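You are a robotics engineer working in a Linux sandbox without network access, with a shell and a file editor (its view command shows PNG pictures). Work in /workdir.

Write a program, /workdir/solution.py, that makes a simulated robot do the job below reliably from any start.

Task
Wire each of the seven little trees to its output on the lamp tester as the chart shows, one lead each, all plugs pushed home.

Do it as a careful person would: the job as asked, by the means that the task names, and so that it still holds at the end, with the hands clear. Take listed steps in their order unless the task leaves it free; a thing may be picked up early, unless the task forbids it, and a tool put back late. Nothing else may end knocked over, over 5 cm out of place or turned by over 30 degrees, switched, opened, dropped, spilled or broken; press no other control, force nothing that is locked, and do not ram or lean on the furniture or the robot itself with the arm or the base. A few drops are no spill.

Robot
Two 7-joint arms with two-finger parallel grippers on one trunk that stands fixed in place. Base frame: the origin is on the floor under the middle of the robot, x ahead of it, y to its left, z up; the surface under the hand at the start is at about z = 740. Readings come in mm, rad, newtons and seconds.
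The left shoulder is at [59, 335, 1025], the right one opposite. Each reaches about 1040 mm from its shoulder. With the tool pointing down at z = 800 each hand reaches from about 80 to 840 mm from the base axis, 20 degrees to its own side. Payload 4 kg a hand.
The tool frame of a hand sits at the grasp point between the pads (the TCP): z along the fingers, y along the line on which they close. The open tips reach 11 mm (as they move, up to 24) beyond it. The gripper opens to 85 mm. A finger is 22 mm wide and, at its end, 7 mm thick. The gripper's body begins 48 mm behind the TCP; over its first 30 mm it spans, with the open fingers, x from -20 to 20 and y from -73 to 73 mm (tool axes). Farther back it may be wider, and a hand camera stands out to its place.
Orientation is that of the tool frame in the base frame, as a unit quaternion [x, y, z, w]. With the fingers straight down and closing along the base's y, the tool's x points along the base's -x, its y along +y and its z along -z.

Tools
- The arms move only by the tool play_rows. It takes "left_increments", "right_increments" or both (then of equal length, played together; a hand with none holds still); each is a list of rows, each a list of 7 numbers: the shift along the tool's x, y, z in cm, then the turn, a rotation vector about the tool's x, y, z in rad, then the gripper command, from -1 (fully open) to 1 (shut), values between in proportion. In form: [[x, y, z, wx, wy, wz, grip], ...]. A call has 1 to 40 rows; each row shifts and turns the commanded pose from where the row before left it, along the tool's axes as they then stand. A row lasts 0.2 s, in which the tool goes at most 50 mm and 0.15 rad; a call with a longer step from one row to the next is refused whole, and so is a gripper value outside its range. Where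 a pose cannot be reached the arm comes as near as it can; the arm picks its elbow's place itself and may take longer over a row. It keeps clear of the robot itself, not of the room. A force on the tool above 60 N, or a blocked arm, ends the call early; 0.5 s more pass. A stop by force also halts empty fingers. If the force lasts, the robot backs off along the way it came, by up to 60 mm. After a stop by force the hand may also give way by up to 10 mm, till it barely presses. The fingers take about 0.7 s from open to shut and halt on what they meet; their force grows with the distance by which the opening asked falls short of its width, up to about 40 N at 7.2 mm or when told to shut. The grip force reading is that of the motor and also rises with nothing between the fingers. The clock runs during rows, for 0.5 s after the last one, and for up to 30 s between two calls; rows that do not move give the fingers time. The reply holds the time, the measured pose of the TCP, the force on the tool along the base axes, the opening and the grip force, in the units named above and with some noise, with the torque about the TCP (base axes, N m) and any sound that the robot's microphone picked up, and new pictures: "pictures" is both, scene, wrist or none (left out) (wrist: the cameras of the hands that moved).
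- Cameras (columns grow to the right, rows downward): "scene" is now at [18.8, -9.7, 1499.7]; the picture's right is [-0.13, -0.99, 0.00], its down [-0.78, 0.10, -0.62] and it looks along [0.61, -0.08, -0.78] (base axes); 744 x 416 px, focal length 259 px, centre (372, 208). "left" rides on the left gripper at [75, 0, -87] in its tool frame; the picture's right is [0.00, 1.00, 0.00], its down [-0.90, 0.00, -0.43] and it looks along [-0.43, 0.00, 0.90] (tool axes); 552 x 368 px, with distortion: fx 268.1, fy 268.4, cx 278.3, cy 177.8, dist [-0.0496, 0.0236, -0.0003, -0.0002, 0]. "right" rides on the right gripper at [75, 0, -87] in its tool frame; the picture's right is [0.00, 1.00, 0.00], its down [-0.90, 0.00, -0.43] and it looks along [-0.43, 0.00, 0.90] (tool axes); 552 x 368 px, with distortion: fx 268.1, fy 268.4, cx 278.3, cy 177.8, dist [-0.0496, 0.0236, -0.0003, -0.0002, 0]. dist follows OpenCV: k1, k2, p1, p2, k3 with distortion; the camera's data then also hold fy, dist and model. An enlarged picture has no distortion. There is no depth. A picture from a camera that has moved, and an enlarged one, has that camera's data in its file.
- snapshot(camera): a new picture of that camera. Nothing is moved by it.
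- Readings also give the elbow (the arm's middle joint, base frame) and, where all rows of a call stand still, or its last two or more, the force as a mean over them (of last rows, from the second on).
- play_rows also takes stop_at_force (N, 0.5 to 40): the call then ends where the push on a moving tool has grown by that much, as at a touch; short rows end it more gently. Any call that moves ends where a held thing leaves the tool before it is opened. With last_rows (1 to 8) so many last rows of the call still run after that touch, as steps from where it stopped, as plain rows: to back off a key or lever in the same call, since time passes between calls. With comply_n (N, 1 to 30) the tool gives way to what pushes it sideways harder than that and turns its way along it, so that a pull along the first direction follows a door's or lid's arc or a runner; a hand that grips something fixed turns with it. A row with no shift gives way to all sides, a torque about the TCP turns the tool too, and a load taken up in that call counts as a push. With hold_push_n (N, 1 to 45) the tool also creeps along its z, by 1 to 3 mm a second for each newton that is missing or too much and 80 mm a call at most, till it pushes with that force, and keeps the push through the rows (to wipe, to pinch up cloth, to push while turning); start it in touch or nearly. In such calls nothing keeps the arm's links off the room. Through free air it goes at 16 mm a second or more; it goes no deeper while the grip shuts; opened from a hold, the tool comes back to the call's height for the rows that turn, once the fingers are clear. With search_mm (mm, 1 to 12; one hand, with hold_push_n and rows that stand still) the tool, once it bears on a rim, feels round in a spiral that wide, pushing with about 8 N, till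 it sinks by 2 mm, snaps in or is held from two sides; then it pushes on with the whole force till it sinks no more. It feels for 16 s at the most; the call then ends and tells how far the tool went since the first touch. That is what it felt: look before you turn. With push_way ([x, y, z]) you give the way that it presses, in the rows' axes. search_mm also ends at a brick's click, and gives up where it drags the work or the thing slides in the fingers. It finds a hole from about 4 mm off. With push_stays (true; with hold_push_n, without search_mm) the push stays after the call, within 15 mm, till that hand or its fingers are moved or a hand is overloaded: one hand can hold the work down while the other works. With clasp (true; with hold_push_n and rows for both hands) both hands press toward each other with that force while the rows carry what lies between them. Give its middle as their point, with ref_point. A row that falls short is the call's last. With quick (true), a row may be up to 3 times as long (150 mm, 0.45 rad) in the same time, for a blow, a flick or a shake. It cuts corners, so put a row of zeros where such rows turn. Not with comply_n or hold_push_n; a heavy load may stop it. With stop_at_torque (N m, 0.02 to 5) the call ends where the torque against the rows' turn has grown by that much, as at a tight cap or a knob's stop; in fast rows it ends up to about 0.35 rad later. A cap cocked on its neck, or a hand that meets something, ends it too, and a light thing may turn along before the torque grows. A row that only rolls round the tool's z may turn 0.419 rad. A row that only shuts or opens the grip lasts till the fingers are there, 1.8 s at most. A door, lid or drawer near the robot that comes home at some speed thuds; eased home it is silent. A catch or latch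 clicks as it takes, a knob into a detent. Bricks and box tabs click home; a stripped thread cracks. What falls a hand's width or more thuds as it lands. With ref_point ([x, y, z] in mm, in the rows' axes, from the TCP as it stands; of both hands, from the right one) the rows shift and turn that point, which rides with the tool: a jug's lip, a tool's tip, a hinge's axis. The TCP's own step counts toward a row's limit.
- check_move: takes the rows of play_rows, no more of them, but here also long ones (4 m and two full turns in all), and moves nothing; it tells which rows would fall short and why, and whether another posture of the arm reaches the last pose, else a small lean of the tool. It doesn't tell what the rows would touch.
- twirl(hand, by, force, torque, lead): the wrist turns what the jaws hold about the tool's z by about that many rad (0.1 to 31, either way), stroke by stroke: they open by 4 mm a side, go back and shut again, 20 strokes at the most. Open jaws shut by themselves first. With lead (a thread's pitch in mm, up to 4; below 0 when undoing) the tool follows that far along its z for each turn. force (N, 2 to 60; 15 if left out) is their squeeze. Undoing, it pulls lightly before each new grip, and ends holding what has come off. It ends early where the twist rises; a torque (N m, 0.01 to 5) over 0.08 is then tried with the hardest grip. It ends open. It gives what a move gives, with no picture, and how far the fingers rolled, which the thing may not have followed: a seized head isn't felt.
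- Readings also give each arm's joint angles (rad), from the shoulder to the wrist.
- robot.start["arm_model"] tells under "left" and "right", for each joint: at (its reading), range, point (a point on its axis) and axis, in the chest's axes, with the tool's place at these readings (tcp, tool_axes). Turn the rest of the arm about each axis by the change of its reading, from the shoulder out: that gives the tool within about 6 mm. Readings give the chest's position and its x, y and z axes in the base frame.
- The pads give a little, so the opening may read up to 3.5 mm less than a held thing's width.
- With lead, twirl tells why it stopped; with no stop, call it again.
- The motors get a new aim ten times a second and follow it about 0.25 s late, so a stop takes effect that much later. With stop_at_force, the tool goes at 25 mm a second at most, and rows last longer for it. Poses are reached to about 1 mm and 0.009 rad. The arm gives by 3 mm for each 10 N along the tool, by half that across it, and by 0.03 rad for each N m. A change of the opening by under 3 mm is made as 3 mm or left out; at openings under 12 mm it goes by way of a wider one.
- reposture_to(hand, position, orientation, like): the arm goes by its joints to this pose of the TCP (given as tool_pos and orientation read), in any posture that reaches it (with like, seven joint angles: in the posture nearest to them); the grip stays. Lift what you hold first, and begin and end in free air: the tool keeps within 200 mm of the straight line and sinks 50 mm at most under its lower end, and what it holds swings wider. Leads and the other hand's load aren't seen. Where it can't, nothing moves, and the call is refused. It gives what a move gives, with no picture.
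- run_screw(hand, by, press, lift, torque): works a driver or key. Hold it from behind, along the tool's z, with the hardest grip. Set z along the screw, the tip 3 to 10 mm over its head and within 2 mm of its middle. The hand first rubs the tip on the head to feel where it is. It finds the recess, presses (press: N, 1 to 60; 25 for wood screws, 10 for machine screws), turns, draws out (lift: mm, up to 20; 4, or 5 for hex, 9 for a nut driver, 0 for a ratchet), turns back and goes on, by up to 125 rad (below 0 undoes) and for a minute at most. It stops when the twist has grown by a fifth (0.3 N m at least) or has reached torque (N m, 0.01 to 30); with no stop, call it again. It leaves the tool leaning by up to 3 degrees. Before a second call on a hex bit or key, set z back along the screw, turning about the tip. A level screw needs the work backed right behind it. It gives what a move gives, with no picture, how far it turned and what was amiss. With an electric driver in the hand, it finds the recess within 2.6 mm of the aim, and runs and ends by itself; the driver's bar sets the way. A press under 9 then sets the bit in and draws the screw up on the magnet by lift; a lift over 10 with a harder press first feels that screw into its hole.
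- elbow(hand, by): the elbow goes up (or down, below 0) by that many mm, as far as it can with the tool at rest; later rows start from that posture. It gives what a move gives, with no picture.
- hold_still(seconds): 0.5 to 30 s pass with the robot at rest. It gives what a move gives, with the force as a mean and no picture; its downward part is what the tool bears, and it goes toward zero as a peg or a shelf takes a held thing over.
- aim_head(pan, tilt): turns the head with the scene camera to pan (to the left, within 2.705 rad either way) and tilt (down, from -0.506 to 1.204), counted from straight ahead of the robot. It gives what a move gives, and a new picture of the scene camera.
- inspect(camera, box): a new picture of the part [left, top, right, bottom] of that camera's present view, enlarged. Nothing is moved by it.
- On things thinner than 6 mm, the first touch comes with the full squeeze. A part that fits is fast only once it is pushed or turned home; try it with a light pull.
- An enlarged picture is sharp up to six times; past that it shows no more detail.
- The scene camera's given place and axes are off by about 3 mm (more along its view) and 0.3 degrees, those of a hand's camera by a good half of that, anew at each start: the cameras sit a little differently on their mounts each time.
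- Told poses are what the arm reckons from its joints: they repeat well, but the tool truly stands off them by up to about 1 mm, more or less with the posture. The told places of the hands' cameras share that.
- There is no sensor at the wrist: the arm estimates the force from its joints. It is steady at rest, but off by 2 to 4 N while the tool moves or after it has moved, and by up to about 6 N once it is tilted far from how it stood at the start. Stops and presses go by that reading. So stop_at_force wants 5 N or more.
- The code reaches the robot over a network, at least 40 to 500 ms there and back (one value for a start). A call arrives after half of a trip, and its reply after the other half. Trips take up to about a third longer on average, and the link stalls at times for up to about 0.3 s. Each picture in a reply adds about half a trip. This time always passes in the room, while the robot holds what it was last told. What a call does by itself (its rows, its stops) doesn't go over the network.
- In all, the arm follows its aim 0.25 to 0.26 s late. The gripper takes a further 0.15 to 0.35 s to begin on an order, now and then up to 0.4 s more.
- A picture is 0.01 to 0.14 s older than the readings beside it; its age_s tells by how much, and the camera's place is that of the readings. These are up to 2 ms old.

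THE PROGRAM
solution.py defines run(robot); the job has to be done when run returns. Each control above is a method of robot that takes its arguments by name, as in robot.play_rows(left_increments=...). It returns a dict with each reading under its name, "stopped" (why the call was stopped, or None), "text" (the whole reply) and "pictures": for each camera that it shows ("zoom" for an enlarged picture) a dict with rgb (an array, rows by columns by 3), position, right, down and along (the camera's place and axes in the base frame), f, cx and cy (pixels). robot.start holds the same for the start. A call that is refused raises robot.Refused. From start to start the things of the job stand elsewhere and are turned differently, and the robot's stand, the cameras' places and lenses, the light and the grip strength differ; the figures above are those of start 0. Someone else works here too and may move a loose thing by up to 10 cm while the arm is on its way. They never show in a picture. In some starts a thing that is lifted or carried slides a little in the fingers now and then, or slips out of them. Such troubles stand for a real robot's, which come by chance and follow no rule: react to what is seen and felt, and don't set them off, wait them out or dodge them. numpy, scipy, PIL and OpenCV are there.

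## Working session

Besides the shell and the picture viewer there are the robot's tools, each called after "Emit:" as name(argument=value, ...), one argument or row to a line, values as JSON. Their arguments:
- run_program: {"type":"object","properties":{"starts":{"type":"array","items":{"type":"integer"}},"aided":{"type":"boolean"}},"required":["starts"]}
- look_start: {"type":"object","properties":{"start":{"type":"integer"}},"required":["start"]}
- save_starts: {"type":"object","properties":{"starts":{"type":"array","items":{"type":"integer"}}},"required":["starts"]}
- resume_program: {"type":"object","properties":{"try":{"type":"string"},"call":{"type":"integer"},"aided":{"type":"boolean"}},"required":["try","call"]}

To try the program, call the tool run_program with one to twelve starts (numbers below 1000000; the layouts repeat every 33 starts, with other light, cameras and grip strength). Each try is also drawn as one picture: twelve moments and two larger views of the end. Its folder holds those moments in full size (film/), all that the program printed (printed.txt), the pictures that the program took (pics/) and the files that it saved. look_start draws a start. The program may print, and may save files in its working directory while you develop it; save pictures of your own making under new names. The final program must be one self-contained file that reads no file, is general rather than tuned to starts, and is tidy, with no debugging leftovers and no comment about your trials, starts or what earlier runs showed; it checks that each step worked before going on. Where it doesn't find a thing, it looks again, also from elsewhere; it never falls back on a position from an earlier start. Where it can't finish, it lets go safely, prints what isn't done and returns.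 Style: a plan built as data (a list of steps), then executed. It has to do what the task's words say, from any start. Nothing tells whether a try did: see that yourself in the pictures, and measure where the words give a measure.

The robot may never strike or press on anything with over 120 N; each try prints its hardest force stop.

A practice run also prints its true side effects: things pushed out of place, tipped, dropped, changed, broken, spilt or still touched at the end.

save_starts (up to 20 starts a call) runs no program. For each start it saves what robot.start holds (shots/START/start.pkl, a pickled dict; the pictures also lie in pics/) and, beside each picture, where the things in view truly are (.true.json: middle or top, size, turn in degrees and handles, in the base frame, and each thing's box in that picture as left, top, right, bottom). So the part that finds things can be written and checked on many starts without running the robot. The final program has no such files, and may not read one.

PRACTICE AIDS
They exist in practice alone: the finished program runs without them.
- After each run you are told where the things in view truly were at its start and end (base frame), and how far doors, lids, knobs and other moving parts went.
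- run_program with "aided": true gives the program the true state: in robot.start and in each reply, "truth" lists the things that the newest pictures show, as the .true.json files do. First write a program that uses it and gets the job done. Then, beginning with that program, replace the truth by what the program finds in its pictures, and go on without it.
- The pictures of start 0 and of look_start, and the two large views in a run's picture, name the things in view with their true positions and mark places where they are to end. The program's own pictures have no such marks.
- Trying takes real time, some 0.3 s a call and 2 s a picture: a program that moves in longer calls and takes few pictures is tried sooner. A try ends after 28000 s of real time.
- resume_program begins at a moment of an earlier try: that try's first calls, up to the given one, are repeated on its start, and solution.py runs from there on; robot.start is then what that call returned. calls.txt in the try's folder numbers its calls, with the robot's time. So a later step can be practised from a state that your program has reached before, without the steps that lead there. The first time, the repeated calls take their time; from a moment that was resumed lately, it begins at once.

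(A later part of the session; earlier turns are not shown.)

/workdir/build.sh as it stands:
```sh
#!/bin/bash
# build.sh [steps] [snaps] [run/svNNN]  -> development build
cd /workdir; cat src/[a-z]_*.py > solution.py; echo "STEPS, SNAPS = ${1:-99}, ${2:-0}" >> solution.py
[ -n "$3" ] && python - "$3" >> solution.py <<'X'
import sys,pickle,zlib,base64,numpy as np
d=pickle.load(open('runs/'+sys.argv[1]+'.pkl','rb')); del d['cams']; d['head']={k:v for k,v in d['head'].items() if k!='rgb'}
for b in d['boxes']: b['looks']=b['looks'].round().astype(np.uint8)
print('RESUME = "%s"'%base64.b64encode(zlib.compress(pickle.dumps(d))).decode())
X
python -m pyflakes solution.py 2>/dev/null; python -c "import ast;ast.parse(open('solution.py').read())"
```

```bash
cd /workdir; cat src/z_debug.py; cat tmp/sum.py; cat tmp/fn.sh; cat tmp/sv.py; cat tmp/pp.py; cat tmp/off.py; cat tmp/ed.py
```

```text
# ======== development only
import pickle, time, traceback
np.set_printoptions(precision=2, suppress=True, linewidth=170)
_STATE = {"n": 0, "t": 0.0, "s": 0}
def LOG(*a):
    with open("log.txt", "a") as f:
        print(f"#{_STATE['n']} {_STATE['t']:.0f}s", *[round(float(v), 2) if isinstance(v, (float, np.floating)) else v for v in a], file=f)
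_print = print
def print(*a, **k):
    if "file" not in k:
        LOG("!!", *a)
        _STATE["s"] += 1
        if _STATE["s"] > 3 and "All seven" not in a[0]: return
        a = (f"#{_STATE['n']}",) + tuple(str(v).replace("push a plug home into socket", "").replace(" of the", "")[:110] for v in a)
    _print(*a, **k)

class _Spy:
    def __init__(s, robot):
        s.robot, s.start, s.Refused = robot, robot.start, robot.Refused
    def __getattr__(s, name):
        def call(**k):
            r = getattr(s.robot, name)(**k)
            _STATE["n"] += 1
            _STATE["t"] = r.get("t", _STATE["t"])
            if name == "play_rows":
                h = "left" if "left_increments" in k else "right"
                extra = [l for l in r["text"].split("\n") if not l.startswith(("left_", "right_", "chest", "head", "t:", "left joints", "right joints", "stops so", "stopped"))]
                with open("moves.txt", "a") as f:
                    _print(_STATE["n"], r["t"], h[0], len(k[h + "_increments"]), r[h + "_tool_pos"], r[h + "_force"], r[h + "_grip_width"], np.round(r[h + "_joint angles"], 1).tolist(), (r["stopped"] or "").split("; the commanded")[0], *extra, file=f)
            return r
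        return call

def _draw(view, plugs):
    im = np.ascontiguousarray(np.clip(view.rgb, 0, 255).astype(np.uint8))
    cols = [(255,0,0),(0,0,255),(255,0,255),(255,140,0),(0,200,255),(255,255,0),(140,0,200),(255,255,255)] * 4
    px = lambda p: tuple(int(round(v)) for v in view.pixel(slide_to_height(p, view.eye, PLUG_Z)[:2])[::-1])
    done, n = set(), 0
    for k, p in enumerate(plugs):
        if p.cord is not None and id(p) not in done:
            done.add(id(p.partner)); cv2.polylines(im, [np.int32([px(q) for q in p.cord])], False, cols[n], 1, cv2.LINE_AA); n += 1
        cv2.line(im, px(p.point(0.)), px(p.point(34.)), (255,60,60), 1, cv2.LINE_AA); cv2.circle(im, px(p.place), 2, (0,255,0), -1)
        if not p.socket: cv2.putText(im, "%.0f" % p.sureness, px(p.point(20.) + [14, 10, 0]), 0, .4, (0,0,120), 1, cv2.LINE_AA)
    return im

_survey, _pictures = Bench.survey, Bench.table_pictures
def _table_pictures(self):
    self.cams = _pictures(self)
    return self.cams
def _survey2(self):
    t = time.process_time()
    scene = _survey(self)
    im = _draw(scene.view, scene.plugs)
    cv2.putText(im, "#%d" % _STATE["n"], (5, 25), 0, .8, (255, 0, 0), 2)
    cv2.imwrite("sv%03d.jpg" % _STATE["n"], im[:, :, ::-1])
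    pickle.dump(dict(cams=self.cams, boxes=[dict(vars(b)) for b in self.boxes], middle=self.middle, head=self.head,
                     wired=[[(self.boxes.index(s.box), s.index) for s in w] for w in self.connections],
                     hands=[(0, h.camera_shift) for h in self.hands], err=vars(self.head_error)), open("sv%03d.pkl" % _STATE["n"], "wb"))
    LOG("survey", len(scene.plugs), *[(b.place[:2].round(1).tolist(), round(float(np.degrees(b.yaw)), 1)) for b in self.boxes], "rings", max(RINGS, default=0)); RINGS.clear()
    return scene
Bench.survey, Bench.table_pictures = _survey2, _table_pictures

_run, _plan = run, make_plan
def SNAP(hand, name):
    if SNAPS:
        hand.robot.snapshot(camera="scene"); LOG("snap", name, hand.pose.place, hand.reply[hand.name + "_force"])
def make_plan(bench):
    plan = _plan(bench)
    LOG("plan", [s.socket.index + 1 for s in plan[3::2]])
    return plan[:STEPS]
def run(robot):
    try:
        _run(_Spy(robot))
    except Exception:
        LOG(traceback.format_exc()); _print(traceback.format_exc()[-600:])

RESUME = None
_find = Bench.find_things
def _find2(self):
    if RESUME is None:
        return _find(self)
    import base64, zlib
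    d = pickle.loads(zlib.decompress(base64.b64decode(RESUME)))
    self.middle, self.head, self.boxes = d["middle"], {**d["head"], "rgb": np.zeros((416, 744, 3))}, new_boxes()
    for bx, v in zip(self.boxes, d["boxes"]): vars(bx).update(v); bx.looks = np.float32(bx.looks)
    self.connections = sorted((tuple(Socket(self.boxes[i], k) for i, k in sorted(w)) for w in d["wired"]), key=self.turn_of)
    vars(self.head_error).update(d["err"]); next(self.head_angles)
    for h, (_, cs) in zip(self.hands, d["hands"]): h.camera_shift, h.opening = cs, OPEN
Bench.find_things = _find2
import sys,re,glob,numpy as np
# sum.py run-prefix : one-line digests
for d in sorted(sum((glob.glob('/workdir/runs/'+a+'*') for a in sys.argv[1:]),[])):
    L=open(d+'/log.txt').read().splitlines(); out=[]; land=None
    nums=lambda s:[float(v) for v in re.findall(r'-?\d+\.?\d*(?:e-?\d+)?',s)]
    for l in L:
        m=re.match(r'#(\d+) (\d+)s (\S+) ?(.*)',l)
        if not m: out.append('\n   TB '+l[:100]); continue
        n,t,k,r=m.groups()
        if k=='first': land=nums(r.split(' to ')[1]); g=nums(r.split('[')[1].split(' to ')[0]); out.append('| #%s o%s%s'%(n,r.split()[1],'' if g[-1]<1 else '(c%d)'%g[-1]))
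        elif k=='second':
            v=nums(r.split('[')[1])
            if land: out.append('L(%d,%d,%.1f)'%(v[0]-land[0],v[1]-land[1],v[3]-land[3])); land=None
            if v[4]<25: out.append('sure%d'%v[4])
            if 'None' in r: out.append('NOGRASP')
            elif v[-1]>0: out.append('c%d'%v[-1])
        elif k=='push':
            v=nums(r.split('[')[1]); ok='True' in r
            if not ok or abs(v[1])>1.5 or v[0]>9 or v[0]<0: out.append('%s%s(%.0f,%.0f)'%('P2' if r.startswith('2') else 'P','' if ok else 'F',v[0],v[1]))
        elif k=='hover':
            v=nums(r)
            if np.hypot(*v[:2])>4.5: out.append('hov(%.0f,%.0f)'%tuple(v[:2]))
        elif k=='touch':
            if abs(nums(r)[0])>1: out.append('touch%.0f'%nums(r)[0])
        elif k=='steady': out.append('S%s%s%.0f'%(r[0],'' if 'True' in r else 'F',nums(r.split('[')[1])[0]))
        elif k=='!!': out.append('!!#%s %s'%(n,r.split(': ')[-1][:60]) if 'Not done' not in r else 'X')
        elif k in('reposture','free','tug','press','pinch','lift'): out.append('%s#%s'%(k,n))
    print(d.split('/')[-1],L[-1].split()[1],' '.join(out),'\n')
mv_ () 
{ 
    awk -v a=$2 -v b=$3 '$1>=a && $1<=b' runs/$1/moves.txt | sed -E 's/ \[(-?[0-9.]+, ){6}-?[0-9.]+\]//; s/stopped in row ([0-9]+) \((left|right) hand\): the force on the tool changed by as much as was asked/T\1/; s/, /,/g' | cut -c1-${4:-200}
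}
import sys,cv2,numpy as np
# sv.py cols scale files : survey overlays, cropped
cols=int(sys.argv[1]); k=float(sys.argv[2]); ims=[]
for f in sys.argv[3:]:
    i=cv2.imread('/workdir/runs/'+f+('' if '.' in f else '.jpg'))[20:,70:-70].copy(); cv2.putText(i,f,(3,i.shape[0]-6),0,.55,(0,255,255),1); ims.append(cv2.resize(i,None,fx=k,fy=k,interpolation=cv2.INTER_AREA))
while len(ims)%cols: ims.append(ims[0]*0)
cv2.imwrite('/workdir/tmp/m.png',np.vstack([np.hstack(ims[r:r+cols]) for r in range(0,len(ims),cols)]))
import cv2,glob,numpy as np,sys
# pp.py run cols scale [x0 y0 x1 y1] : scene snapshots of a run
fs=sorted(glob.glob('/workdir/runs/'+sys.argv[1]+'*/pics/*scene.png')); cols=int(sys.argv[2]); k=float(sys.argv[3])
x0,y0,x1,y1=[int(v) for v in sys.argv[4:8]] or (170,150,450,330)
ims=[cv2.resize(cv2.imread(f)[y0:y1,x0:x1],None,fx=k,fy=k,interpolation=cv2.INTER_CUBIC) for f in fs]
while len(ims)%cols: ims.append(ims[0]*0)
cv2.imwrite('/workdir/tmp/m.png',np.vstack([np.hstack(ims[r:r+cols]) for r in range(0,len(ims),cols)]))
import sys,pickle,glob,json,time,os
def load_src():
    src=''.join(open(f).read() for f in sorted(glob.glob('/workdir/src/[a-y]_*.py')))
    open('/workdir/tmp/core.py','w').write(src)
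load_src()
sys.path.insert(0,'/workdir/tmp')
from core import *
import core
def pic(path):
    c=json.load(open(path[:-4]+'.json')); c['rgb']=cv2.imread(path)[:,:,::-1].copy(); return c
def save(im,name='m'): cv2.imwrite(f'/workdir/tmp/{name}.png',np.clip(im,0,255).astype(np.uint8)[:,:,::-1] if im.ndim==3 else np.clip(im,0,255).astype(np.uint8))
np.set_printoptions(precision=2,suppress=True,linewidth=170)
core.LOG=print; core.SNAP=lambda *a:None
class _R:
    start=pickle.load(open('/workdir/shots/0/start.pkl','rb'))
def bench_of(path):
    d=pickle.load(open(path if path[0]=='/' else '/workdir/runs/'+path,'rb')); b=Bench(_R); b.middle=d['middle']; b.head=d['head']
    b.boxes=new_boxes()
    for bx,v in zip(b.boxes,d['boxes']): vars(bx).update(v)
    b.connections=sorted((tuple(Socket(b.boxes[i],k) for i,k in sorted(w)) for w in d["wired"]),key=b.turn_of)
    for h,(bias,cs) in zip(b.hands,d['hands']): h.park=lambda:None; h.camera_shift=cs
    b.cams=d['cams']; b.table_pictures=lambda:d['cams']
    return b
class Ed:
    def __init__(s,name): s.p='/workdir/src/'+name; s.s=open(s.p).read()
    def r(s,a,b):
        assert s.s.count(a)==1,(s.s.count(a),a); s.s=s.s.replace(a,b); return s
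    def between(s,a,b,new):
        i=s.s.index(a); j=s.s.index(b,i) if b else len(s.s); s.s=s.s[:i]+new+s.s[j:]; return s
    def w(s): open(s.p,'w').write(s.s)
```

View /workdir/start0/pics/000_scene.png

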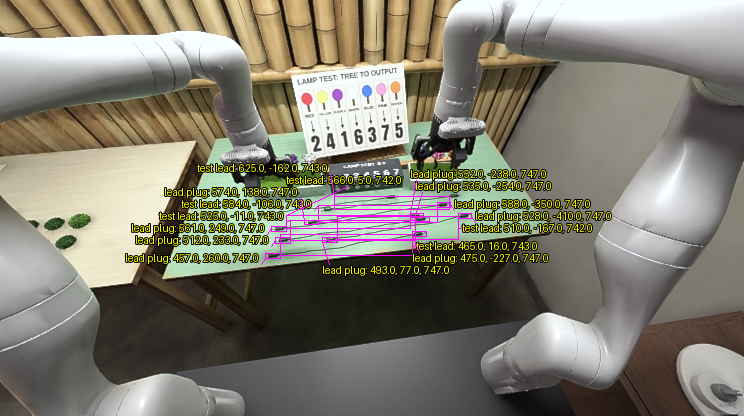

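```bash
cd /workdir; ./build.sh 8 1 019_start9/sv152; tail -c 300 solution.py | head -c 100
```

```text
V/67cpZu3a4H88veAfd/7yq//8TuyCGudJ+9l/Pr0g1Xpy9efTp0p3OaqHQp+D618scT33eeyCqKg1/1j+T6fj+o9EZMeOnVoQfG
```

Emit:
resume_program(
  try="runs/019_start9",
  call=152,
)

```text
start 9: the program ran to its end; ended at 423 s after 2 calls; force stops 0; side effects: none; picture: runs/026_start9/film.png
truly, at the start (base frame, mm): test lead middle [432.0, 42.0, 743.0]; lead plug middle [440.0, 286.0, 747.0], turned 178.0 degrees; lead plug middle [427.0, -202.0, 747.0], turned -1.0 degrees; test lead middle [436.0, -148.0, 743.0]; lead plug middle [443.0, 96.0, 747.0], turned -179.0 degrees; lead plug middle [430.0, -392.0, 747.0], turned -1.0 degrees; test lead middle [551.0, -30.0, 743.0]; lead plug middle [559.0, 214.0, 747.0], turned -2.0 degrees; lead plug middle [541.0, -274.0, 747.0], turned 177.0 degrees; test lead middle [508.0, -113.0, 743.0]; lead plug middle [510.0, 131.0, 747.0], turned 0.0 degrees; lead plug middle [504.0, -357.0, 747.0], turned 179.0 degrees; test lead middle [535.0, 83.0, 742.0]; lead plug middle [540.0, 327.0, 747.0], turned 178.0 degrees; lead plug middle [532.0, -161.0, 747.0], turned 0.0 degrees; test lead middle [585.0, -179.0, 743.0]
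truly, at the end (base frame, mm): test lead middle [433.0, 43.0, 742.0]; lead plug middle [439.0, 287.0, 747.0], turned 4.0 degrees; lead plug middle [426.0, -201.0, 747.0], turned 167.0 degrees; test lead middle [436.0, -148.0, 742.0]; lead plug middle [442.0, 96.0, 747.0], turned 83.0 degrees; lead plug middle [429.0, -392.0, 747.0], turned 6.0 degrees; test lead middle [538.0, 90.0, 755.0]; lead plug middle [636.0, -74.0, 770.0], turned -88.0 degrees; lead plug middle [637.0, 249.0, 770.0], turned 93.0 degrees; test lead middle [509.0, -112.0, 743.0]; lead plug middle [513.0, 132.0, 747.0], turned 179.0 degrees; lead plug middle [506.0, -356.0, 747.0], turned 0.0 degrees; test lead middle [525.0, -10.0, 751.0]; lead plug middle [636.0, -150.0, 770.0], turned -88.0 degrees; lead plug middle [637.0, 125.0, 770.0], turned 92.0 degrees; test lead middle [434.0, 30.0, 709.0]
#2 All seven trees are wired.
```

```bash
cd /workdir; ./build.sh 9 1 019_start9/sv152
```

```text
(no output)
```

Emit:
resume_program(
  try="runs/019_start9",
  call=152,
)

```text
start 9: the program ran to its end; ended at 539 s after 51 calls; force stops 0; side effects: none; picture: runs/027_start9/film.png
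truly, at the start (base frame, mm): test lead middle [432.0, 42.0, 743.0]; lead plug middle [440.0, 286.0, 747.0], turned 178.0 degrees; lead plug middle [427.0, -202.0, 747.0], turned -1.0 degrees; test lead middle [436.0, -148.0, 743.0]; lead plug middle [443.0, 96.0, 747.0], turned -179.0 degrees; lead plug middle [430.0, -392.0, 747.0], turned -1.0 degrees; test lead middle [551.0, -30.0, 743.0]; lead plug middle [559.0, 214.0, 747.0], turned -2.0 degrees; lead plug middle [541.0, -274.0, 747.0], turned 177.0 degrees; test lead middle [508.0, -113.0, 743.0]; lead plug middle [510.0, 131.0, 747.0], turned 0.0 degrees; lead plug middle [504.0, -357.0, 747.0], turned 179.0 degrees; test lead middle [535.0, 83.0, 742.0]; lead plug middle [540.0, 327.0, 747.0], turned 178.0 degrees; lead plug middle [532.0, -161.0, 747.0], turned 0.0 degrees; test lead middle [585.0, -179.0, 743.0]
truly, at the end (base frame, mm): test lead middle [441.0, 61.0, 742.0]; lead plug middle [438.0, 304.0, 747.0], turned -2.0 degrees; lead plug middle [427.0, -181.0, 747.0], turned 167.0 degrees; test lead middle [446.0, -135.0, 742.0]; lead plug middle [450.0, 108.0, 747.0], turned -174.0 degrees; lead plug middle [429.0, -378.0, 747.0], turned 0.0 degrees; test lead middle [538.0, 88.0, 753.0]; lead plug middle [636.0, -74.0, 770.0], turned -89.0 degrees; lead plug middle [637.0, 248.0, 770.0], turned 94.0 degrees; test lead middle [509.0, -112.0, 743.0]; lead plug middle [514.0, 132.0, 747.0], turned 178.0 degrees; lead plug middle [506.0, -356.0, 747.0], turned 0.0 degrees; test lead middle [525.0, -10.0, 751.0]; lead plug middle [636.0, -150.0, 770.0], turned -89.0 degrees; lead plug middle [637.0, 124.0, 770.0], turned 93.0 degrees; test lead middle [557.0, 156.0, 768.0]
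#51 All seven trees are wired.
```

```bash
cd /workdir; cat runs/027_start9/log.txt | cut -c1-260; ls runs/027_start9 | head -30; cd tmp; python sv.py 1 0.8 $(cd ../runs; ls 027_start9/sv*.jpg)
```

```text
#0 0s plan [6, 4, 2, 1, 3, 5, 7]
#2 0s survey 13 ([650.1, -73.6], -0.3) ([650.1, 218.1], 0.0) ([649.7, -341.2], -0.1) rings 0.24
#2 0s pull right ([393.0, 36.0, 765.0], np.float64(6.2)) ([515.0, 3.0, 964.0], np.float64(6.3)) ([515.0, 62.0, 949.0], 4.7) ([515.0, 200.0, 769.0], 4.7)
#7 434s pinch 2.1 [389.1  35.3 765.7] 0.54
#14 464s survey 14 ([650.1, -73.6], -0.3) ([650.1, 218.1], 0.0) ([649.7, -342.2], -0.1) rings 0.23
#14 464s second socket 1 of the long trough [428.1   57.78 747.  ] -2.53 30.86 None
#14 464s shift [428.1   57.78 747.  ] left [470. 375. 765.]
#15 470s hover [1.3  0.87] 0.07 True
#17 474s touch 0.6 False
#30 496s survey 14 ([650.1, -73.6], -0.3) ([650.1, 218.1], 0.0) ([649.7, -341.2], -0.1) rings 0.23
#30 496s second socket 1 of the long trough [471.7  375.78 747.  ] 1.68 31.38 ('left', -10.0, 0, 0)
#31 500s hover [-0.03 -0.32] 0.02 False
#33 503s touch 0.8 False
#38 514s rings [0.53] [-2. -1.  0.]
#40 520s push True [6.47 0.36] 1.1 lean -0.0 cam -1.38
#45 530s press True [22.4   0.45] [-24.5, 1.2, 7.6]
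#51 538s survey 14 ([650.1, -73.6], -0.3) ([650.1, 218.1], 0.0) ([649.7, -341.2], -0.1) rings 0.23
#51 538s !! All seven trees are wired.
calls.txt
film
film.png
log.txt
moves.txt
pics
printed.txt
solution.py
sv002.jpg
sv002.pkl
sv014.jpg
sv014.pkl
sv030.jpg
sv030.pkl
sv051.jpg
sv051.pkl
```

View /workdir/tmp/m.png

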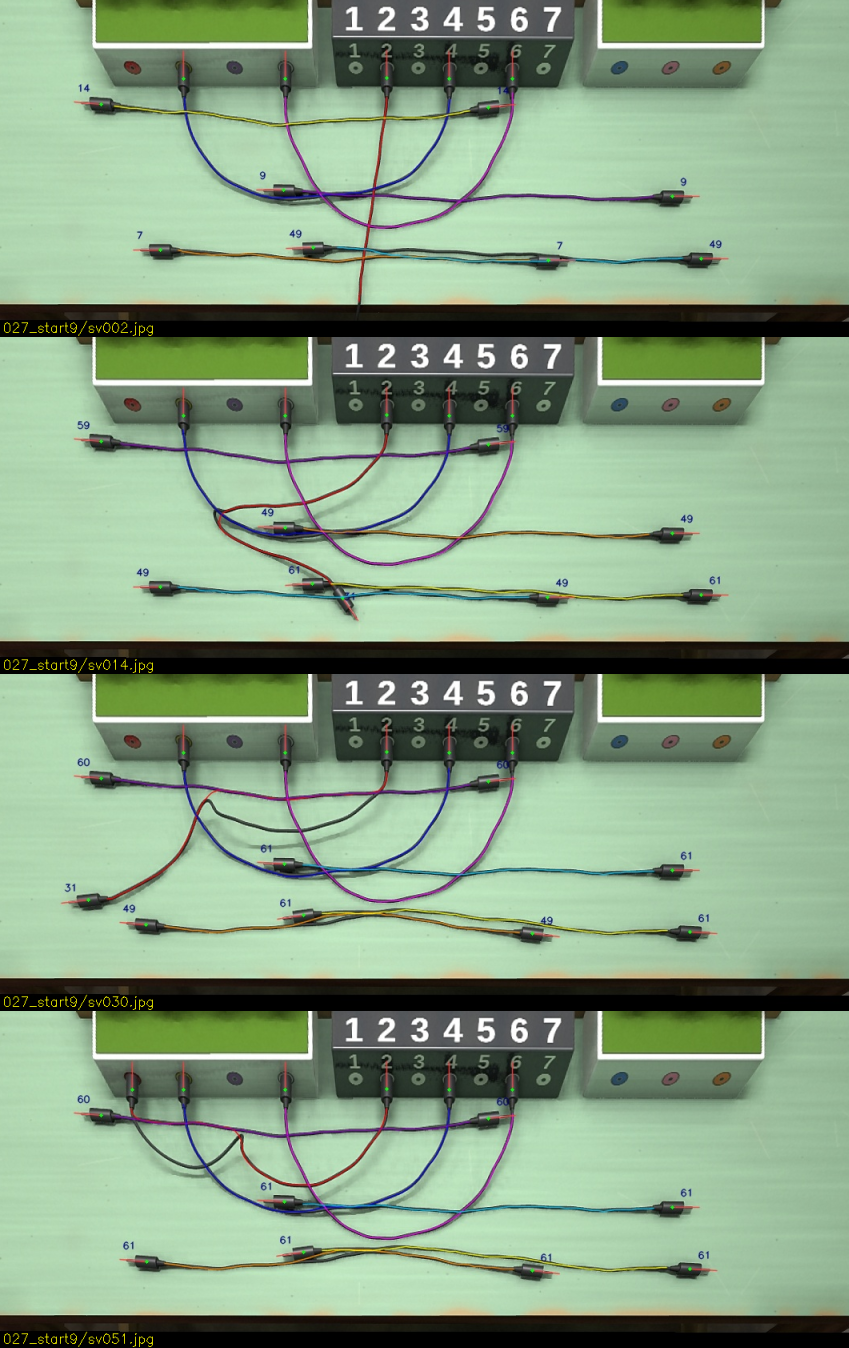

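```bash
cd /workdir; ./build.sh; tail -1 solution.py
```

```text
STEPS, SNAPS = 99, 0
```

Emit:
run_program(
  starts=[1,5,7,8,9,18,10,11],
)

```text
start 1: the program ran to its end; ended at 872 s after 344 calls; force stops 0; side effects: none; picture: runs/028_start1/film.png
truly, at the start (base frame, mm): test lead middle [414.0, 51.0, 743.0]; lead plug middle [414.0, 295.0, 747.0], turned 180.0 degrees; lead plug middle [415.0, -193.0, 747.0], turned 1.0 degrees; test lead middle [470.0, -10.0, 742.0]; lead plug middle [450.0, 233.0, 747.0], turned -176.0 degrees; lead plug middle [492.0, -253.0, 747.0], turned 5.0 degrees; test lead middle [469.0, 124.0, 743.0]; lead plug middle [446.0, 367.0, 747.0], turned 6.0 degrees; lead plug middle [491.0, -119.0, 747.0], turned -175.0 degrees; test lead middle [514.0, -75.0, 743.0]; lead plug middle [523.0, 169.0, 747.0], turned -2.0 degrees; lead plug middle [504.0, -319.0, 747.0], turned 177.0 degrees; test lead middle [542.0, 108.0, 742.0]; lead plug middle [544.0, 352.0, 747.0], turned 179.0 degrees; lead plug middle [542.0, -136.0, 747.0], turned 0.0 degrees; test lead middle [568.0, -91.0, 743.0]
truly, at the end (base frame, mm): test lead middle [512.0, -219.0, 752.0]; lead plug middle [637.0, -292.0, 770.0], turned 88.0 degrees; lead plug middle [637.0, -142.0, 770.0], turned 93.0 degrees; test lead middle [534.0, 201.0, 752.0]; lead plug middle [637.0, 48.0, 770.0], turned 89.0 degrees; lead plug middle [637.0, 358.0, 770.0], turned 91.0 degrees; test lead middle [512.0, 164.0, 751.0]; lead plug middle [637.0, 86.0, 770.0], turned -87.0 degrees; lead plug middle [637.0, 234.0, 770.0], turned 97.0 degrees; test lead middle [520.0, -108.0, 751.0]; lead plug middle [637.0, -230.0, 770.0], turned 86.0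 degrees; lead plug middle [637.0, 10.0, 770.0], turned -91.0 degrees; test lead middle [532.0, 16.0, 750.0]; lead plug middle [637.0, -104.0, 770.0], turned 85.0 degrees; lead plug middle [637.0, 172.0, 770.0], turned 93.0 degrees; test lead middle [530.0, -208.0, 752.0]
#344 All seven trees are wired.

start 5: the program ran to its end; ended at 876 s after 354 calls; force stops 0; side effects: none; picture: runs/028_start5/film.png
truly, at the start (base frame, mm): test lead middle [480.0, 162.0, 744.0]; lead plug middle [475.0, 404.0, 747.0], turned -179.0 degrees; lead plug middle [550.0, -60.0, 747.0], turned 42.0 degrees; test lead middle [498.0, -125.0, 743.0]; lead plug middle [491.0, 119.0, 747.0], turned -180.0 degrees; lead plug middle [506.0, -368.0, 747.0], turned 1.0 degrees; test lead middle [489.0, -14.0, 743.0]; lead plug middle [507.0, 229.0, 747.0], turned -2.0 degrees; lead plug middle [468.0, -257.0, 747.0], turned 175.0 degrees; test lead middle [563.0, -42.0, 743.0]; lead plug middle [555.0, 202.0, 747.0], turned 2.0 degrees; lead plug middle [569.0, -286.0, 747.0], turned -179.0 degrees; test lead middle [590.0, 134.0, 742.0]; lead plug middle [586.0, 378.0, 747.0], turned -179.0 degrees; lead plug middle [597.0, -109.0, 747.0], turned 2.0 degrees; test lead middle [618.0, -157.0, 743.0]
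truly, at the end (base frame, mm): test lead middle [563.0, 170.0, 753.0]; lead plug middle [687.0, 85.0, 770.0], turned 90.0 degrees; lead plug middle [687.0, 236.0, 770.0], turned 90.0 degrees; test lead middle [561.0, -221.0, 752.0]; lead plug middle [687.0, -297.0, 770.0], turned 88.0 degrees; lead plug middle [687.0, -143.0, 770.0], turned 93.0 degrees; test lead middle [580.0, -215.0, 751.0]; lead plug middle [687.0, -359.0, 770.0], turned 88.0 degrees; lead plug middle [687.0, -67.0, 770.0], turned -94.0 degrees; test lead middle [571.0, -112.0, 751.0]; lead plug middle [687.0, -235.0, 770.0], turned 88.0 degrees; lead plug middle [687.0, 9.0, 770.0], turned 121.0 degrees; test lead middle [580.0, 23.0, 749.0]; lead plug middle [687.0, -105.0, 770.0], turned -89.0 degrees; lead plug middle [687.0, 174.0, 770.0], turned 97.0 degrees; test lead middle [586.0, 198.0, 751.0]
#354 All seven trees are wired.

start 7: the program ran to its end; ended at 1002 s after 356 calls; force stops 0; side effects: none; picture: runs/028_start7/film.png
truly, at the start (base frame, mm): test lead middle [499.0, 169.0, 743.0]; lead plug middle [556.0, 405.0, 747.0], turned -18.0 degrees; lead plug middle [428.0, -61.0, 747.0], turned 176.0 degrees; test lead middle [439.0, -104.0, 742.0]; lead plug middle [450.0, 139.0, 747.0], turned 175.0 degrees; lead plug middle [432.0, -348.0, 747.0], turned -2.0 degrees; test lead middle [508.0, 27.0, 743.0]; lead plug middle [508.0, 268.0, 747.0], turned 2.0 degrees; lead plug middle [483.0, -216.0, 747.0], turned 178.0 degrees; test lead middle [543.0, -79.0, 743.0]; lead plug middle [582.0, 160.0, 747.0], turned -3.0 degrees; lead plug middle [452.0, -301.0, 747.0], turned 146.0 degrees; test lead middle [532.0, -5.0, 762.0]; lead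 plug middle [458.0, 210.0, 747.0], turned -172.0 degrees; lead plug middle [694.0, -85.0, 817.0], turned 110.0 degrees; test lead middle [546.0, -188.0, 743.0]
truly, at the end (base frame, mm): test lead middle [512.0, 108.0, 751.0]; lead plug middle [637.0, 36.0, 770.0], turned 88.0 degrees; lead plug middle [637.0, 188.0, 770.0], turned 92.0 degrees; test lead middle [512.0, -257.0, 751.0]; lead plug middle [637.0, -341.0, 770.0], turned 87.0 degrees; lead plug middle [637.0, -192.0, 770.0], turned 92.0 degrees; test lead middle [521.0, -164.0, 753.0]; lead plug middle [637.0, -279.0, 770.0], turned -90.0 degrees; lead plug middle [637.0, -40.0, 770.0], turned -90.0 degrees; test lead middle [529.0, -256.0, 752.0]; lead plug middle [637.0, -403.0, 770.0], turned 85.0 degrees; lead plug middle [637.0, -116.0, 770.0], turned -96.0 degrees; test lead middle [529.0, -27.0, 750.0]; lead plug middle [637.0, -154.0, 770.0], turned 90.0 degrees; lead plug middle [637.0, 126.0, 770.0], turned 90.0 degrees; test lead middle [585.0, 100.0, 756.0]
#356 All seven trees are wired.

start 8: the program ran to its end; ended at 178 s after 70 calls; force stops 0; side effects: none; picture: runs/028_start8/film.png
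truly, at the start (base frame, mm): test lead middle [475.0, 119.0, 743.0]; lead plug middle [490.0, 363.0, 747.0], turned 176.0 degrees; lead plug middle [461.0, -124.0, 747.0], turned -3.0 degrees; test lead middle [488.0, -86.0, 742.0]; lead plug middle [502.0, 158.0, 747.0], turned 176.0 degrees; lead plug middle [475.0, -329.0, 747.0], turned -3.0 degrees; test lead middle [532.0, 106.0, 743.0]; lead plug middle [531.0, 350.0, 747.0], turned 0.0 degrees; lead plug middle [530.0, -138.0, 747.0], turned 179.0 degrees; test lead middle [567.0, -100.0, 743.0]; lead plug middle [565.0, 144.0, 747.0], turned 1.0 degrees; lead plug middle [566.0, -344.0, 747.0], turned 180.0 degrees; test lead middle [610.0, 118.0, 742.0]; lead plug middle [620.0, 362.0, 747.0], turned 177.0 degrees; lead plug middle [601.0, -126.0, 747.0], turned -2.0 degrees; test lead middle [675.0, -216.0, 742.0]
truly, at the end (base frame, mm): test lead middle [475.0, 119.0, 743.0]; lead plug middle [490.0, 363.0, 747.0], turned 176.0 degrees; lead plug middle [461.0, -124.0, 747.0], turned -3.0 degrees; test lead middle [488.0, -86.0, 742.0]; lead plug middle [502.0, 158.0, 747.0], turned 176.0 degrees; lead plug middle [475.0, -329.0, 747.0], turned -3.0 degrees; test lead middle [532.0, 106.0, 742.0]; lead plug middle [532.0, 350.0, 747.0], turned 178.0 degrees; lead plug middle [532.0, -138.0, 747.0], turned 1.0 degrees; test lead middle [565.0, -98.0, 742.0]; lead plug middle [566.0, 146.0, 747.0], turned 21.0 degrees; lead plug middle [567.0, -342.0, 747.0], turned 176.0 degrees; test lead middle [616.0, 122.0, 743.0]; lead plug middle [621.0, 365.0, 747.0], turned 6.0 degrees; lead plug middle [593.0, -121.0, 747.0], turned 169.0 degrees; test lead middle [598.0, 37.0, 749.0]
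#50  6 tester: socket 6 tester is not where it was
#57 look at the table: the short trough is not to be seen
#60 look at the table: the short trough is not to be seen

start 9: the program ran to its end; ended at 889 s after 369 calls; force stops 0; side effects: none; picture: runs/028_start9/film.png
truly, at the start (base frame, mm): test lead middle [432.0, 42.0, 743.0]; lead plug middle [440.0, 286.0, 747.0], turned 178.0 degrees; lead plug middle [427.0, -202.0, 747.0], turned -1.0 degrees; test lead middle [436.0, -148.0, 743.0]; lead plug middle [443.0, 96.0, 747.0], turned -179.0 degrees; lead plug middle [430.0, -392.0, 747.0], turned -1.0 degrees; test lead middle [551.0, -30.0, 743.0]; lead plug middle [559.0, 214.0, 747.0], turned -2.0 degrees; lead plug middle [541.0, -274.0, 747.0], turned 177.0 degrees; test lead middle [508.0, -113.0, 743.0]; lead plug middle [510.0, 131.0, 747.0], turned 0.0 degrees; lead plug middle [504.0, -357.0, 747.0], turned 179.0 degrees; test lead middle [535.0, 83.0, 742.0]; lead plug middle [540.0, 327.0, 747.0], turned 178.0 degrees; lead plug middle [532.0, -161.0, 747.0], turned 0.0 degrees; test lead middle [585.0, -179.0, 743.0]
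truly, at the end (base frame, mm): test lead middle [513.0, 126.0, 752.0]; lead plug middle [637.0, 35.0, 770.0], turned 89.0 degrees; lead plug middle [637.0, 187.0, 770.0], turned 91.0 degrees; test lead middle [511.0, -275.0, 752.0]; lead plug middle [637.0, -342.0, 770.0], turned 89.0 degrees; lead plug middle [637.0, -193.0, 770.0], turned 91.0 degrees; test lead middle [540.0, 83.0, 751.0]; lead plug middle [637.0, -79.0, 770.0], turned -89.0 degrees; lead plug middle [637.0, 248.0, 770.0], turned 92.0 degrees; test lead middle [520.0, -161.0, 751.0]; lead plug middle [637.0, -280.0, 770.0], turned 88.0 degrees; lead plug middle [637.0, -41.0, 770.0], turned 92.0 degrees; test lead middle [533.0, -33.0, 750.0]; lead plug middle [637.0, -155.0, 770.0], turned -88.0 degrees; lead plug middle [637.0, 124.0, 770.0], turned 95.0 degrees; test lead middle [529.0, -261.0, 752.0]
#369 All seven trees are wired.

start 18: the program ran to its end; ended at 960 s after 370 calls; force stops 0; side effects: none; picture: runs/028_start18/film.png
truly, at the start (base frame, mm): test lead middle [477.0, 200.0, 742.0]; lead plug middle [529.0, 438.0, 747.0], turned 167.0 degrees; lead plug middle [425.0, -37.0, 747.0], turned -7.0 degrees; test lead middle [449.0, -87.0, 743.0]; lead plug middle [447.0, 157.0, 747.0], turned 176.0 degrees; lead plug middle [454.0, -330.0, 747.0], turned 1.0 degrees; test lead middle [494.0, -15.0, 743.0]; lead plug middle [520.0, 222.0, 747.0], turned 10.0 degrees; lead plug middle [477.0, -254.0, 747.0], turned -171.0 degrees; test lead middle [480.0, -138.0, 743.0]; lead plug middle [485.0, 102.0, 747.0], turned -13.0 degrees; lead plug middle [494.0, -379.0, 747.0], turned 175.0 degrees; test lead middle [606.0, 54.0, 743.0]; lead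 plug middle [560.0, 287.0, 747.0], turned 177.0 degrees; lead plug middle [605.0, -179.0, 747.0], turned -19.0 degrees; test lead middle [558.0, -71.0, 743.0]
truly, at the end (base frame, mm): test lead middle [537.0, 129.0, 752.0]; lead plug middle [637.0, -28.0, 770.0], turned 87.0 degrees; lead plug middle [637.0, 292.0, 770.0], turned 91.0 degrees; test lead middle [511.0, 157.0, 752.0]; lead plug middle [637.0, 86.0, 770.0], turned 87.0 degrees; lead plug middle [637.0, 230.0, 770.0], turned 92.0 degrees; test lead middle [529.0, 25.0, 750.0]; lead plug middle [637.0, -104.0, 770.0], turned -89.0 degrees; lead plug middle [637.0, 168.0, 770.0], turned -96.0 degrees; test lead middle [528.0, -208.0, 752.0]; lead plug middle [637.0, -351.0, 770.0], turned 87.0 degrees; lead plug middle [637.0, -66.0, 770.0], turned 94.0 degrees; test lead middle [511.0, -219.0, 752.0]; lead plug middle [637.0, -289.0, 770.0], turned 89.0 degrees; lead plug middle [637.0, -142.0, 770.0], turned 91.0 degrees; test lead middle [521.0, -122.0, 752.0]
#370 All seven trees are wired.

start 10: the program ran to its end; ended at 1003 s after 362 calls; force stops 0; side effects: none; picture: runs/028_start10/film.png
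truly, at the start (base frame, mm): test lead middle [459.0, 101.0, 743.0]; lead plug middle [446.0, 345.0, 747.0], turned 3.0 degrees; lead plug middle [466.0, -143.0, 747.0], turned -177.0 degrees; test lead middle [526.0, -163.0, 743.0]; lead plug middle [493.0, 79.0, 747.0], turned 14.0 degrees; lead plug middle [547.0, -406.0, 747.0], turned -176.0 degrees; test lead middle [514.0, 101.0, 743.0]; lead plug middle [506.0, 345.0, 747.0], turned 3.0 degrees; lead plug middle [487.0, -139.0, 747.0], turned 162.0 degrees; test lead middle [606.0, -23.0, 743.0]; lead plug middle [575.0, 218.0, 747.0], turned -180.0 degrees; lead plug middle [647.0, -262.0, 747.0], turned 8.0 degrees; test lead middle [592.0, 112.0, 743.0]; lead plug middle [591.0, 355.0, 747.0], turned 2.0 degrees; lead plug middle [562.0, -129.0, 747.0], turned 169.0 degrees; test lead middle [623.0, -97.0, 743.0]
truly, at the end (base frame, mm): test lead middle [561.0, -215.0, 752.0]; lead plug middle [687.0, -287.0, 770.0], turned -86.0 degrees; lead plug middle [687.0, -142.0, 770.0], turned -90.0 degrees; test lead middle [570.0, -115.0, 751.0]; lead plug middle [687.0, -225.0, 770.0], turned 88.0 degrees; lead plug middle [687.0, 10.0, 770.0], turned -100.0 degrees; test lead middle [561.0, 165.0, 752.0]; lead plug middle [687.0, 86.0, 770.0], turned -88.0 degrees; lead plug middle [687.0, 237.0, 770.0], turned 94.0 degrees; test lead middle [580.0, 27.0, 749.0]; lead plug middle [687.0, -104.0, 770.0], turned -88.0 degrees; lead plug middle [687.0, 175.0, 770.0], turned -93.0 degrees; test lead middle [588.0, 202.0, 752.0]; lead plug middle [687.0, 48.0, 770.0], turned -90.0 degrees; lead plug middle [687.0, 361.0, 770.0], turned -90.0 degrees; test lead middle [578.0, -207.0, 752.0]
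#362 All seven trees are wired.

start 11: the program ran to its end; ended at 916 s after 355 calls; force stops 0; side effects: none; picture: runs/028_start11/film.png
truly, at the start (base frame, mm): test lead middle [427.0, 55.0, 743.0]; lead plug middle [436.0, 299.0, 747.0], turned 177.0 degrees; lead plug middle [420.0, -189.0, 747.0], turned -1.0 degrees; test lead middle [445.0, -118.0, 742.0]; lead plug middle [440.0, 126.0, 747.0], turned -179.0 degrees; lead plug middle [452.0, -362.0, 747.0], turned 2.0 degrees; test lead middle [489.0, 21.0, 743.0]; lead plug middle [497.0, 265.0, 747.0], turned -2.0 degrees; lead plug middle [479.0, -222.0, 747.0], turned 177.0 degrees; test lead middle [561.0, -82.0, 744.0]; lead plug middle [581.0, 147.0, 747.0], turned -160.0 degrees; lead plug middle [509.0, -311.0, 747.0], turned 8.0 degrees; test lead middle [538.0, -4.0, 744.0]; lead plug middle [565.0, 238.0, 747.0], turned 175.0 degrees; lead plug middle [514.0, -246.0, 747.0], turned -22.0 degrees; test lead middle [528.0, -121.0, 743.0]
truly, at the end (base frame, mm): test lead middle [514.0, 129.0, 752.0]; lead plug middle [637.0, 35.0, 770.0], turned 89.0 degrees; lead plug middle [637.0, 186.0, 770.0], turned 91.0 degrees; test lead middle [511.0, -265.0, 752.0]; lead plug middle [637.0, -332.0, 770.0], turned 84.0 degrees; lead plug middle [637.0, -192.0, 770.0], turned -106.0 degrees; test lead middle [536.0, 151.0, 751.0]; lead plug middle [637.0, -2.0, 770.0], turned -88.0 degrees; lead plug middle [637.0, 310.0, 770.0], turned -93.0 degrees; test lead middle [535.0, -35.0, 750.0]; lead plug middle [637.0, -155.0, 770.0], turned -88.0 degrees; lead plug middle [637.0, 124.0, 770.0], turned -93.0 degrees; test lead middle [539.0, 78.0, 752.0];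 lead plug middle [637.0, -78.0, 770.0], turned 89.0 degrees; lead plug middle [637.0, 248.0, 770.0], turned 91.0 degrees; test lead middle [527.0, -253.0, 752.0]
#355 All seven trees are wired.
```

```bash
cd /workdir; cp -r src tmp/src_v4; cd tmp; sed -i "s/elif k in('reposture','free','tug','press','pinch','lift'): out.append('%s#%s'%(k,n))/elif k=='press':\n            if 'True' not in r: out.append('prF#%s'%n)\n        elif k in('reposture','press2','pull','shift','pinch'): out.append('%s#%s'%(k,n))/" sum.py; python sum.py 028; cat ../runs/028_start8/log.txt | cut -c1-220
```

```text
028_start1 871s St-10 Sl-10 Ss-10 | #29 o6 hov(-1,6) L(17,-24,-0.3) | #74 o4 touch2 L(27,13,-0.3) | #119 o2(c40) touch3 L(29,-25,-0.3) | #164 o1 L(36,-15,-0.4) P(5,-4) | #209 o3 L(20,-4,0.4) | #254 o5 L(13,23,0.4) | #299 o7 L(-70,-28,-0.0) !!#344 All seven trees are wired. 

028_start10 1002s St-6 Sl2 Sl-6 Ss10 Ss-8 | #44 o6 L(24,-68,-0.4) | #89 o4(c25) L(37,5,-0.3) sure18 | #136 o2 L(19,-25,-0.5) | #181 o1 L(16,-25,-0.4) | #226 o3 L(102,-15,0.4) | #271 o5 L(25,45,0.5) | #316 o7 reposture#338 L(12,-43,0.2) !!#362 All seven trees are wired. 

028_start11 915s St-14 Sl-16 Ss-7 Ss-14 | #36 o6 hov(-8,8) L(22,-52,-0.3) c40 | #81 o4 L(2,-78,-0.3) sure15 | #126 o2 L(36,-46,-0.4) | #171 o1 L(23,-14,-0.3) | #216 o3(c10) L(27,28,0.3) sure18 c30 | #263 o5(c50) hov(-2,-4) reposture#285 L(17,59,0.3) | #309 o7 reposture#331 L(20,16,0.7) !!#355 All seven trees are wired. 

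028_start18 959s St-9 Sl-4 Sl-10 Ss-6 | #37 o6 L(15,-43,-0.3) c75 | #84 o4 L(0,-22,-0.3) | #129 o2 L(15,-2,-0.3) | #175 o1 L(25,-45,-0.4) | #220 o3 L(36,23,0.4) | #265 o5 L(29,40,0.4) shift#310 | #324 o7 reposture#346 L(78,10,0.5) !!#370 All seven trees are wired. 

028_start5 875s reposture#1 St-5 Sl-7 Ss19 Ss-4 | #38 o6 L(15,-24,-0.3) | #83 o4 L(-23,5,-0.1) | #128 o2 L(18,-14,-0.4) | #173 o1 L(25,-21,-0.4) | #218 o3 PF(-2,-1) L(15,20,0.3) P(-2,-0) | #264 o5 P(-1,1) L(61,-8,0.4) P(-1,0) | #309 o7 P(-0,0) L(9,4,0.4) P(-1,-0) !!#354 All seven trees are wired. 

028_start7 1001s St-12 Sl-11 Ss5 Ss-14 | #37 o6 L(-5,-6,-0.2) sure19 c80 | #84 o4(c40) touch3 L(29,93,-1.1) hov(-6,1) P(-1,2) | #129 o2(c20) L(14,-25,0.1) c90 touch3 | #174 o1 L(28,-81,-0.5) | #219 o3 P(-0,1) L(14,83,0.5) P(-0,0) | #264 o5 reposture#286 L(36,28,0.4) P(-0,0) | #310 o7 reposture#332 L(31,78,1.0) !!#356 All seven trees are wired. 

028_start8 178s St-1 Sl7 Sl-2 Ss-1 | #36 o6(c30) hov(9,-2) !!#50 socket 6 of the tester is not where it was !!#57 the short trough is not to be seen !!#60 the short trough is not to be seen !!#63 the short trough is not to be seen !!#66 the short trough is not to be seen !!#69 the short trough is not to be seen X X X X X X X X X X X X X X X 

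028_start9 889s St-12 Sl-12 Ss7 Ss-12 | #37 o6 L(3,-7,-0.2) | #82 o4 L(65,13,-0.4) sure24 shift#128 touch1 | #142 o2 L(14,-32,-0.4) | #187 o1 L(53,-27,-0.5) | #232 o3 L(39,36,0.4) | #277 o5 reposture#299 L(18,31,0.4) | #323 o7 reposture#345 L(96,-96,0.5) !!#369 All seven trees are wired. 

#6 8s plan [6, 4, 2, 1, 3, 5, 7]
#8 8s survey 13 ([687.8, -25.2], -0.1) ([680.9, 266.0], -3.4) ([687.9, -276.0], -0.0) rings 0
#10 21s steady tester True [-1.07  1.07  0.64] [-1.6, 0.4, 2.2]
#15 28s survey 13 ([688.8, -25.2], -0.1) ([680.9, 266.0], -3.4) ([687.9, -276.0], -0.0) rings 0
#17 39s steady long trough True [ 6.52 -1.15  0.14] [-0.7, -0.8, -0.6]
#22 47s survey 13 ([688.8, -25.2], -0.1) ([688.9, 262.8], 0.1) ([687.9, -276.0], -0.0) rings 0
#24 58s steady long trough True [-1.74 -0.7  -0.56] [0.1, -2.1, 0.6]
#29 65s survey 12 ([688.8, -25.2], -0.1) ([688.9, 262.8], 0.1) ([687.9, -276.0], -0.0) rings 0
#31 74s steady short trough True [-1.42  0.32 -0.06] [-0.1, 1.2, 3.1]
#36 82s survey 13 ([688.8, -25.2], -0.1) ([688.9, 262.8], 0.1) ([690.9, -276.0], -0.6) rings 0
#36 82s first socket 6 of the tester left [624.5  24.  747. ] 1.68 41 0 30.0 to [569.53 300.   765.  ] 1.68
#37 88s hover [ 8.51 -2.15] -0.03 False
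#39 92s touch 0.3 False
#50 140s rings [0.01 0.15 0.   0.  ] [ 9.99 -2.77  0.  ]
#50 140s !! push a plug home into socket 6 of the tester: socket 6 of the tester is not where it was
#57 152s !! look at the table: the short trough is not to be seen
#60 158s !! look at the table: the short trough is not to be seen
#63 163s !! look at the table: the short trough is not to be seen
#66 168s !! look at the table: the short trough is not to be seen
#69 172s !! look at the table: the short trough is not to be seen
#70 178s !! Not done: set the tester against the rail
#70 178s !! Not done: push a plug home into socket 6 of the tester
#70 178s !! Not done: push a plug home into socket 4 of the long trough
#70 178s !! Not done: push a plug home into socket 4 of the tester
#70 178s !! Not done: push a plug home into socket 2 of the long trough
#70 178s !! Not done: push a plug home into socket 2 of the tester
#70 178s !! Not done: push a plug home into socket 1 of the long trough
#70 178s !! Not done: push a plug home into socket 1 of the tester
#70 178s !! Not done: push a plug home into socket 3 of the long trough
#70 178s !! Not done: push a plug home into socket 3 of the tester
#70 178s !! Not done: push a plug home into socket 1 of the short trough
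#70 178s !! Not done: push a plug home into socket 5 of the tester
#70 178s !! Not done: push a plug home into socket 3 of the short trough
#70 178s !! Not done: push a plug home into socket 7 of the tester
#70 178s !! Not done: push a plug home into socket 2 of the short trough
```

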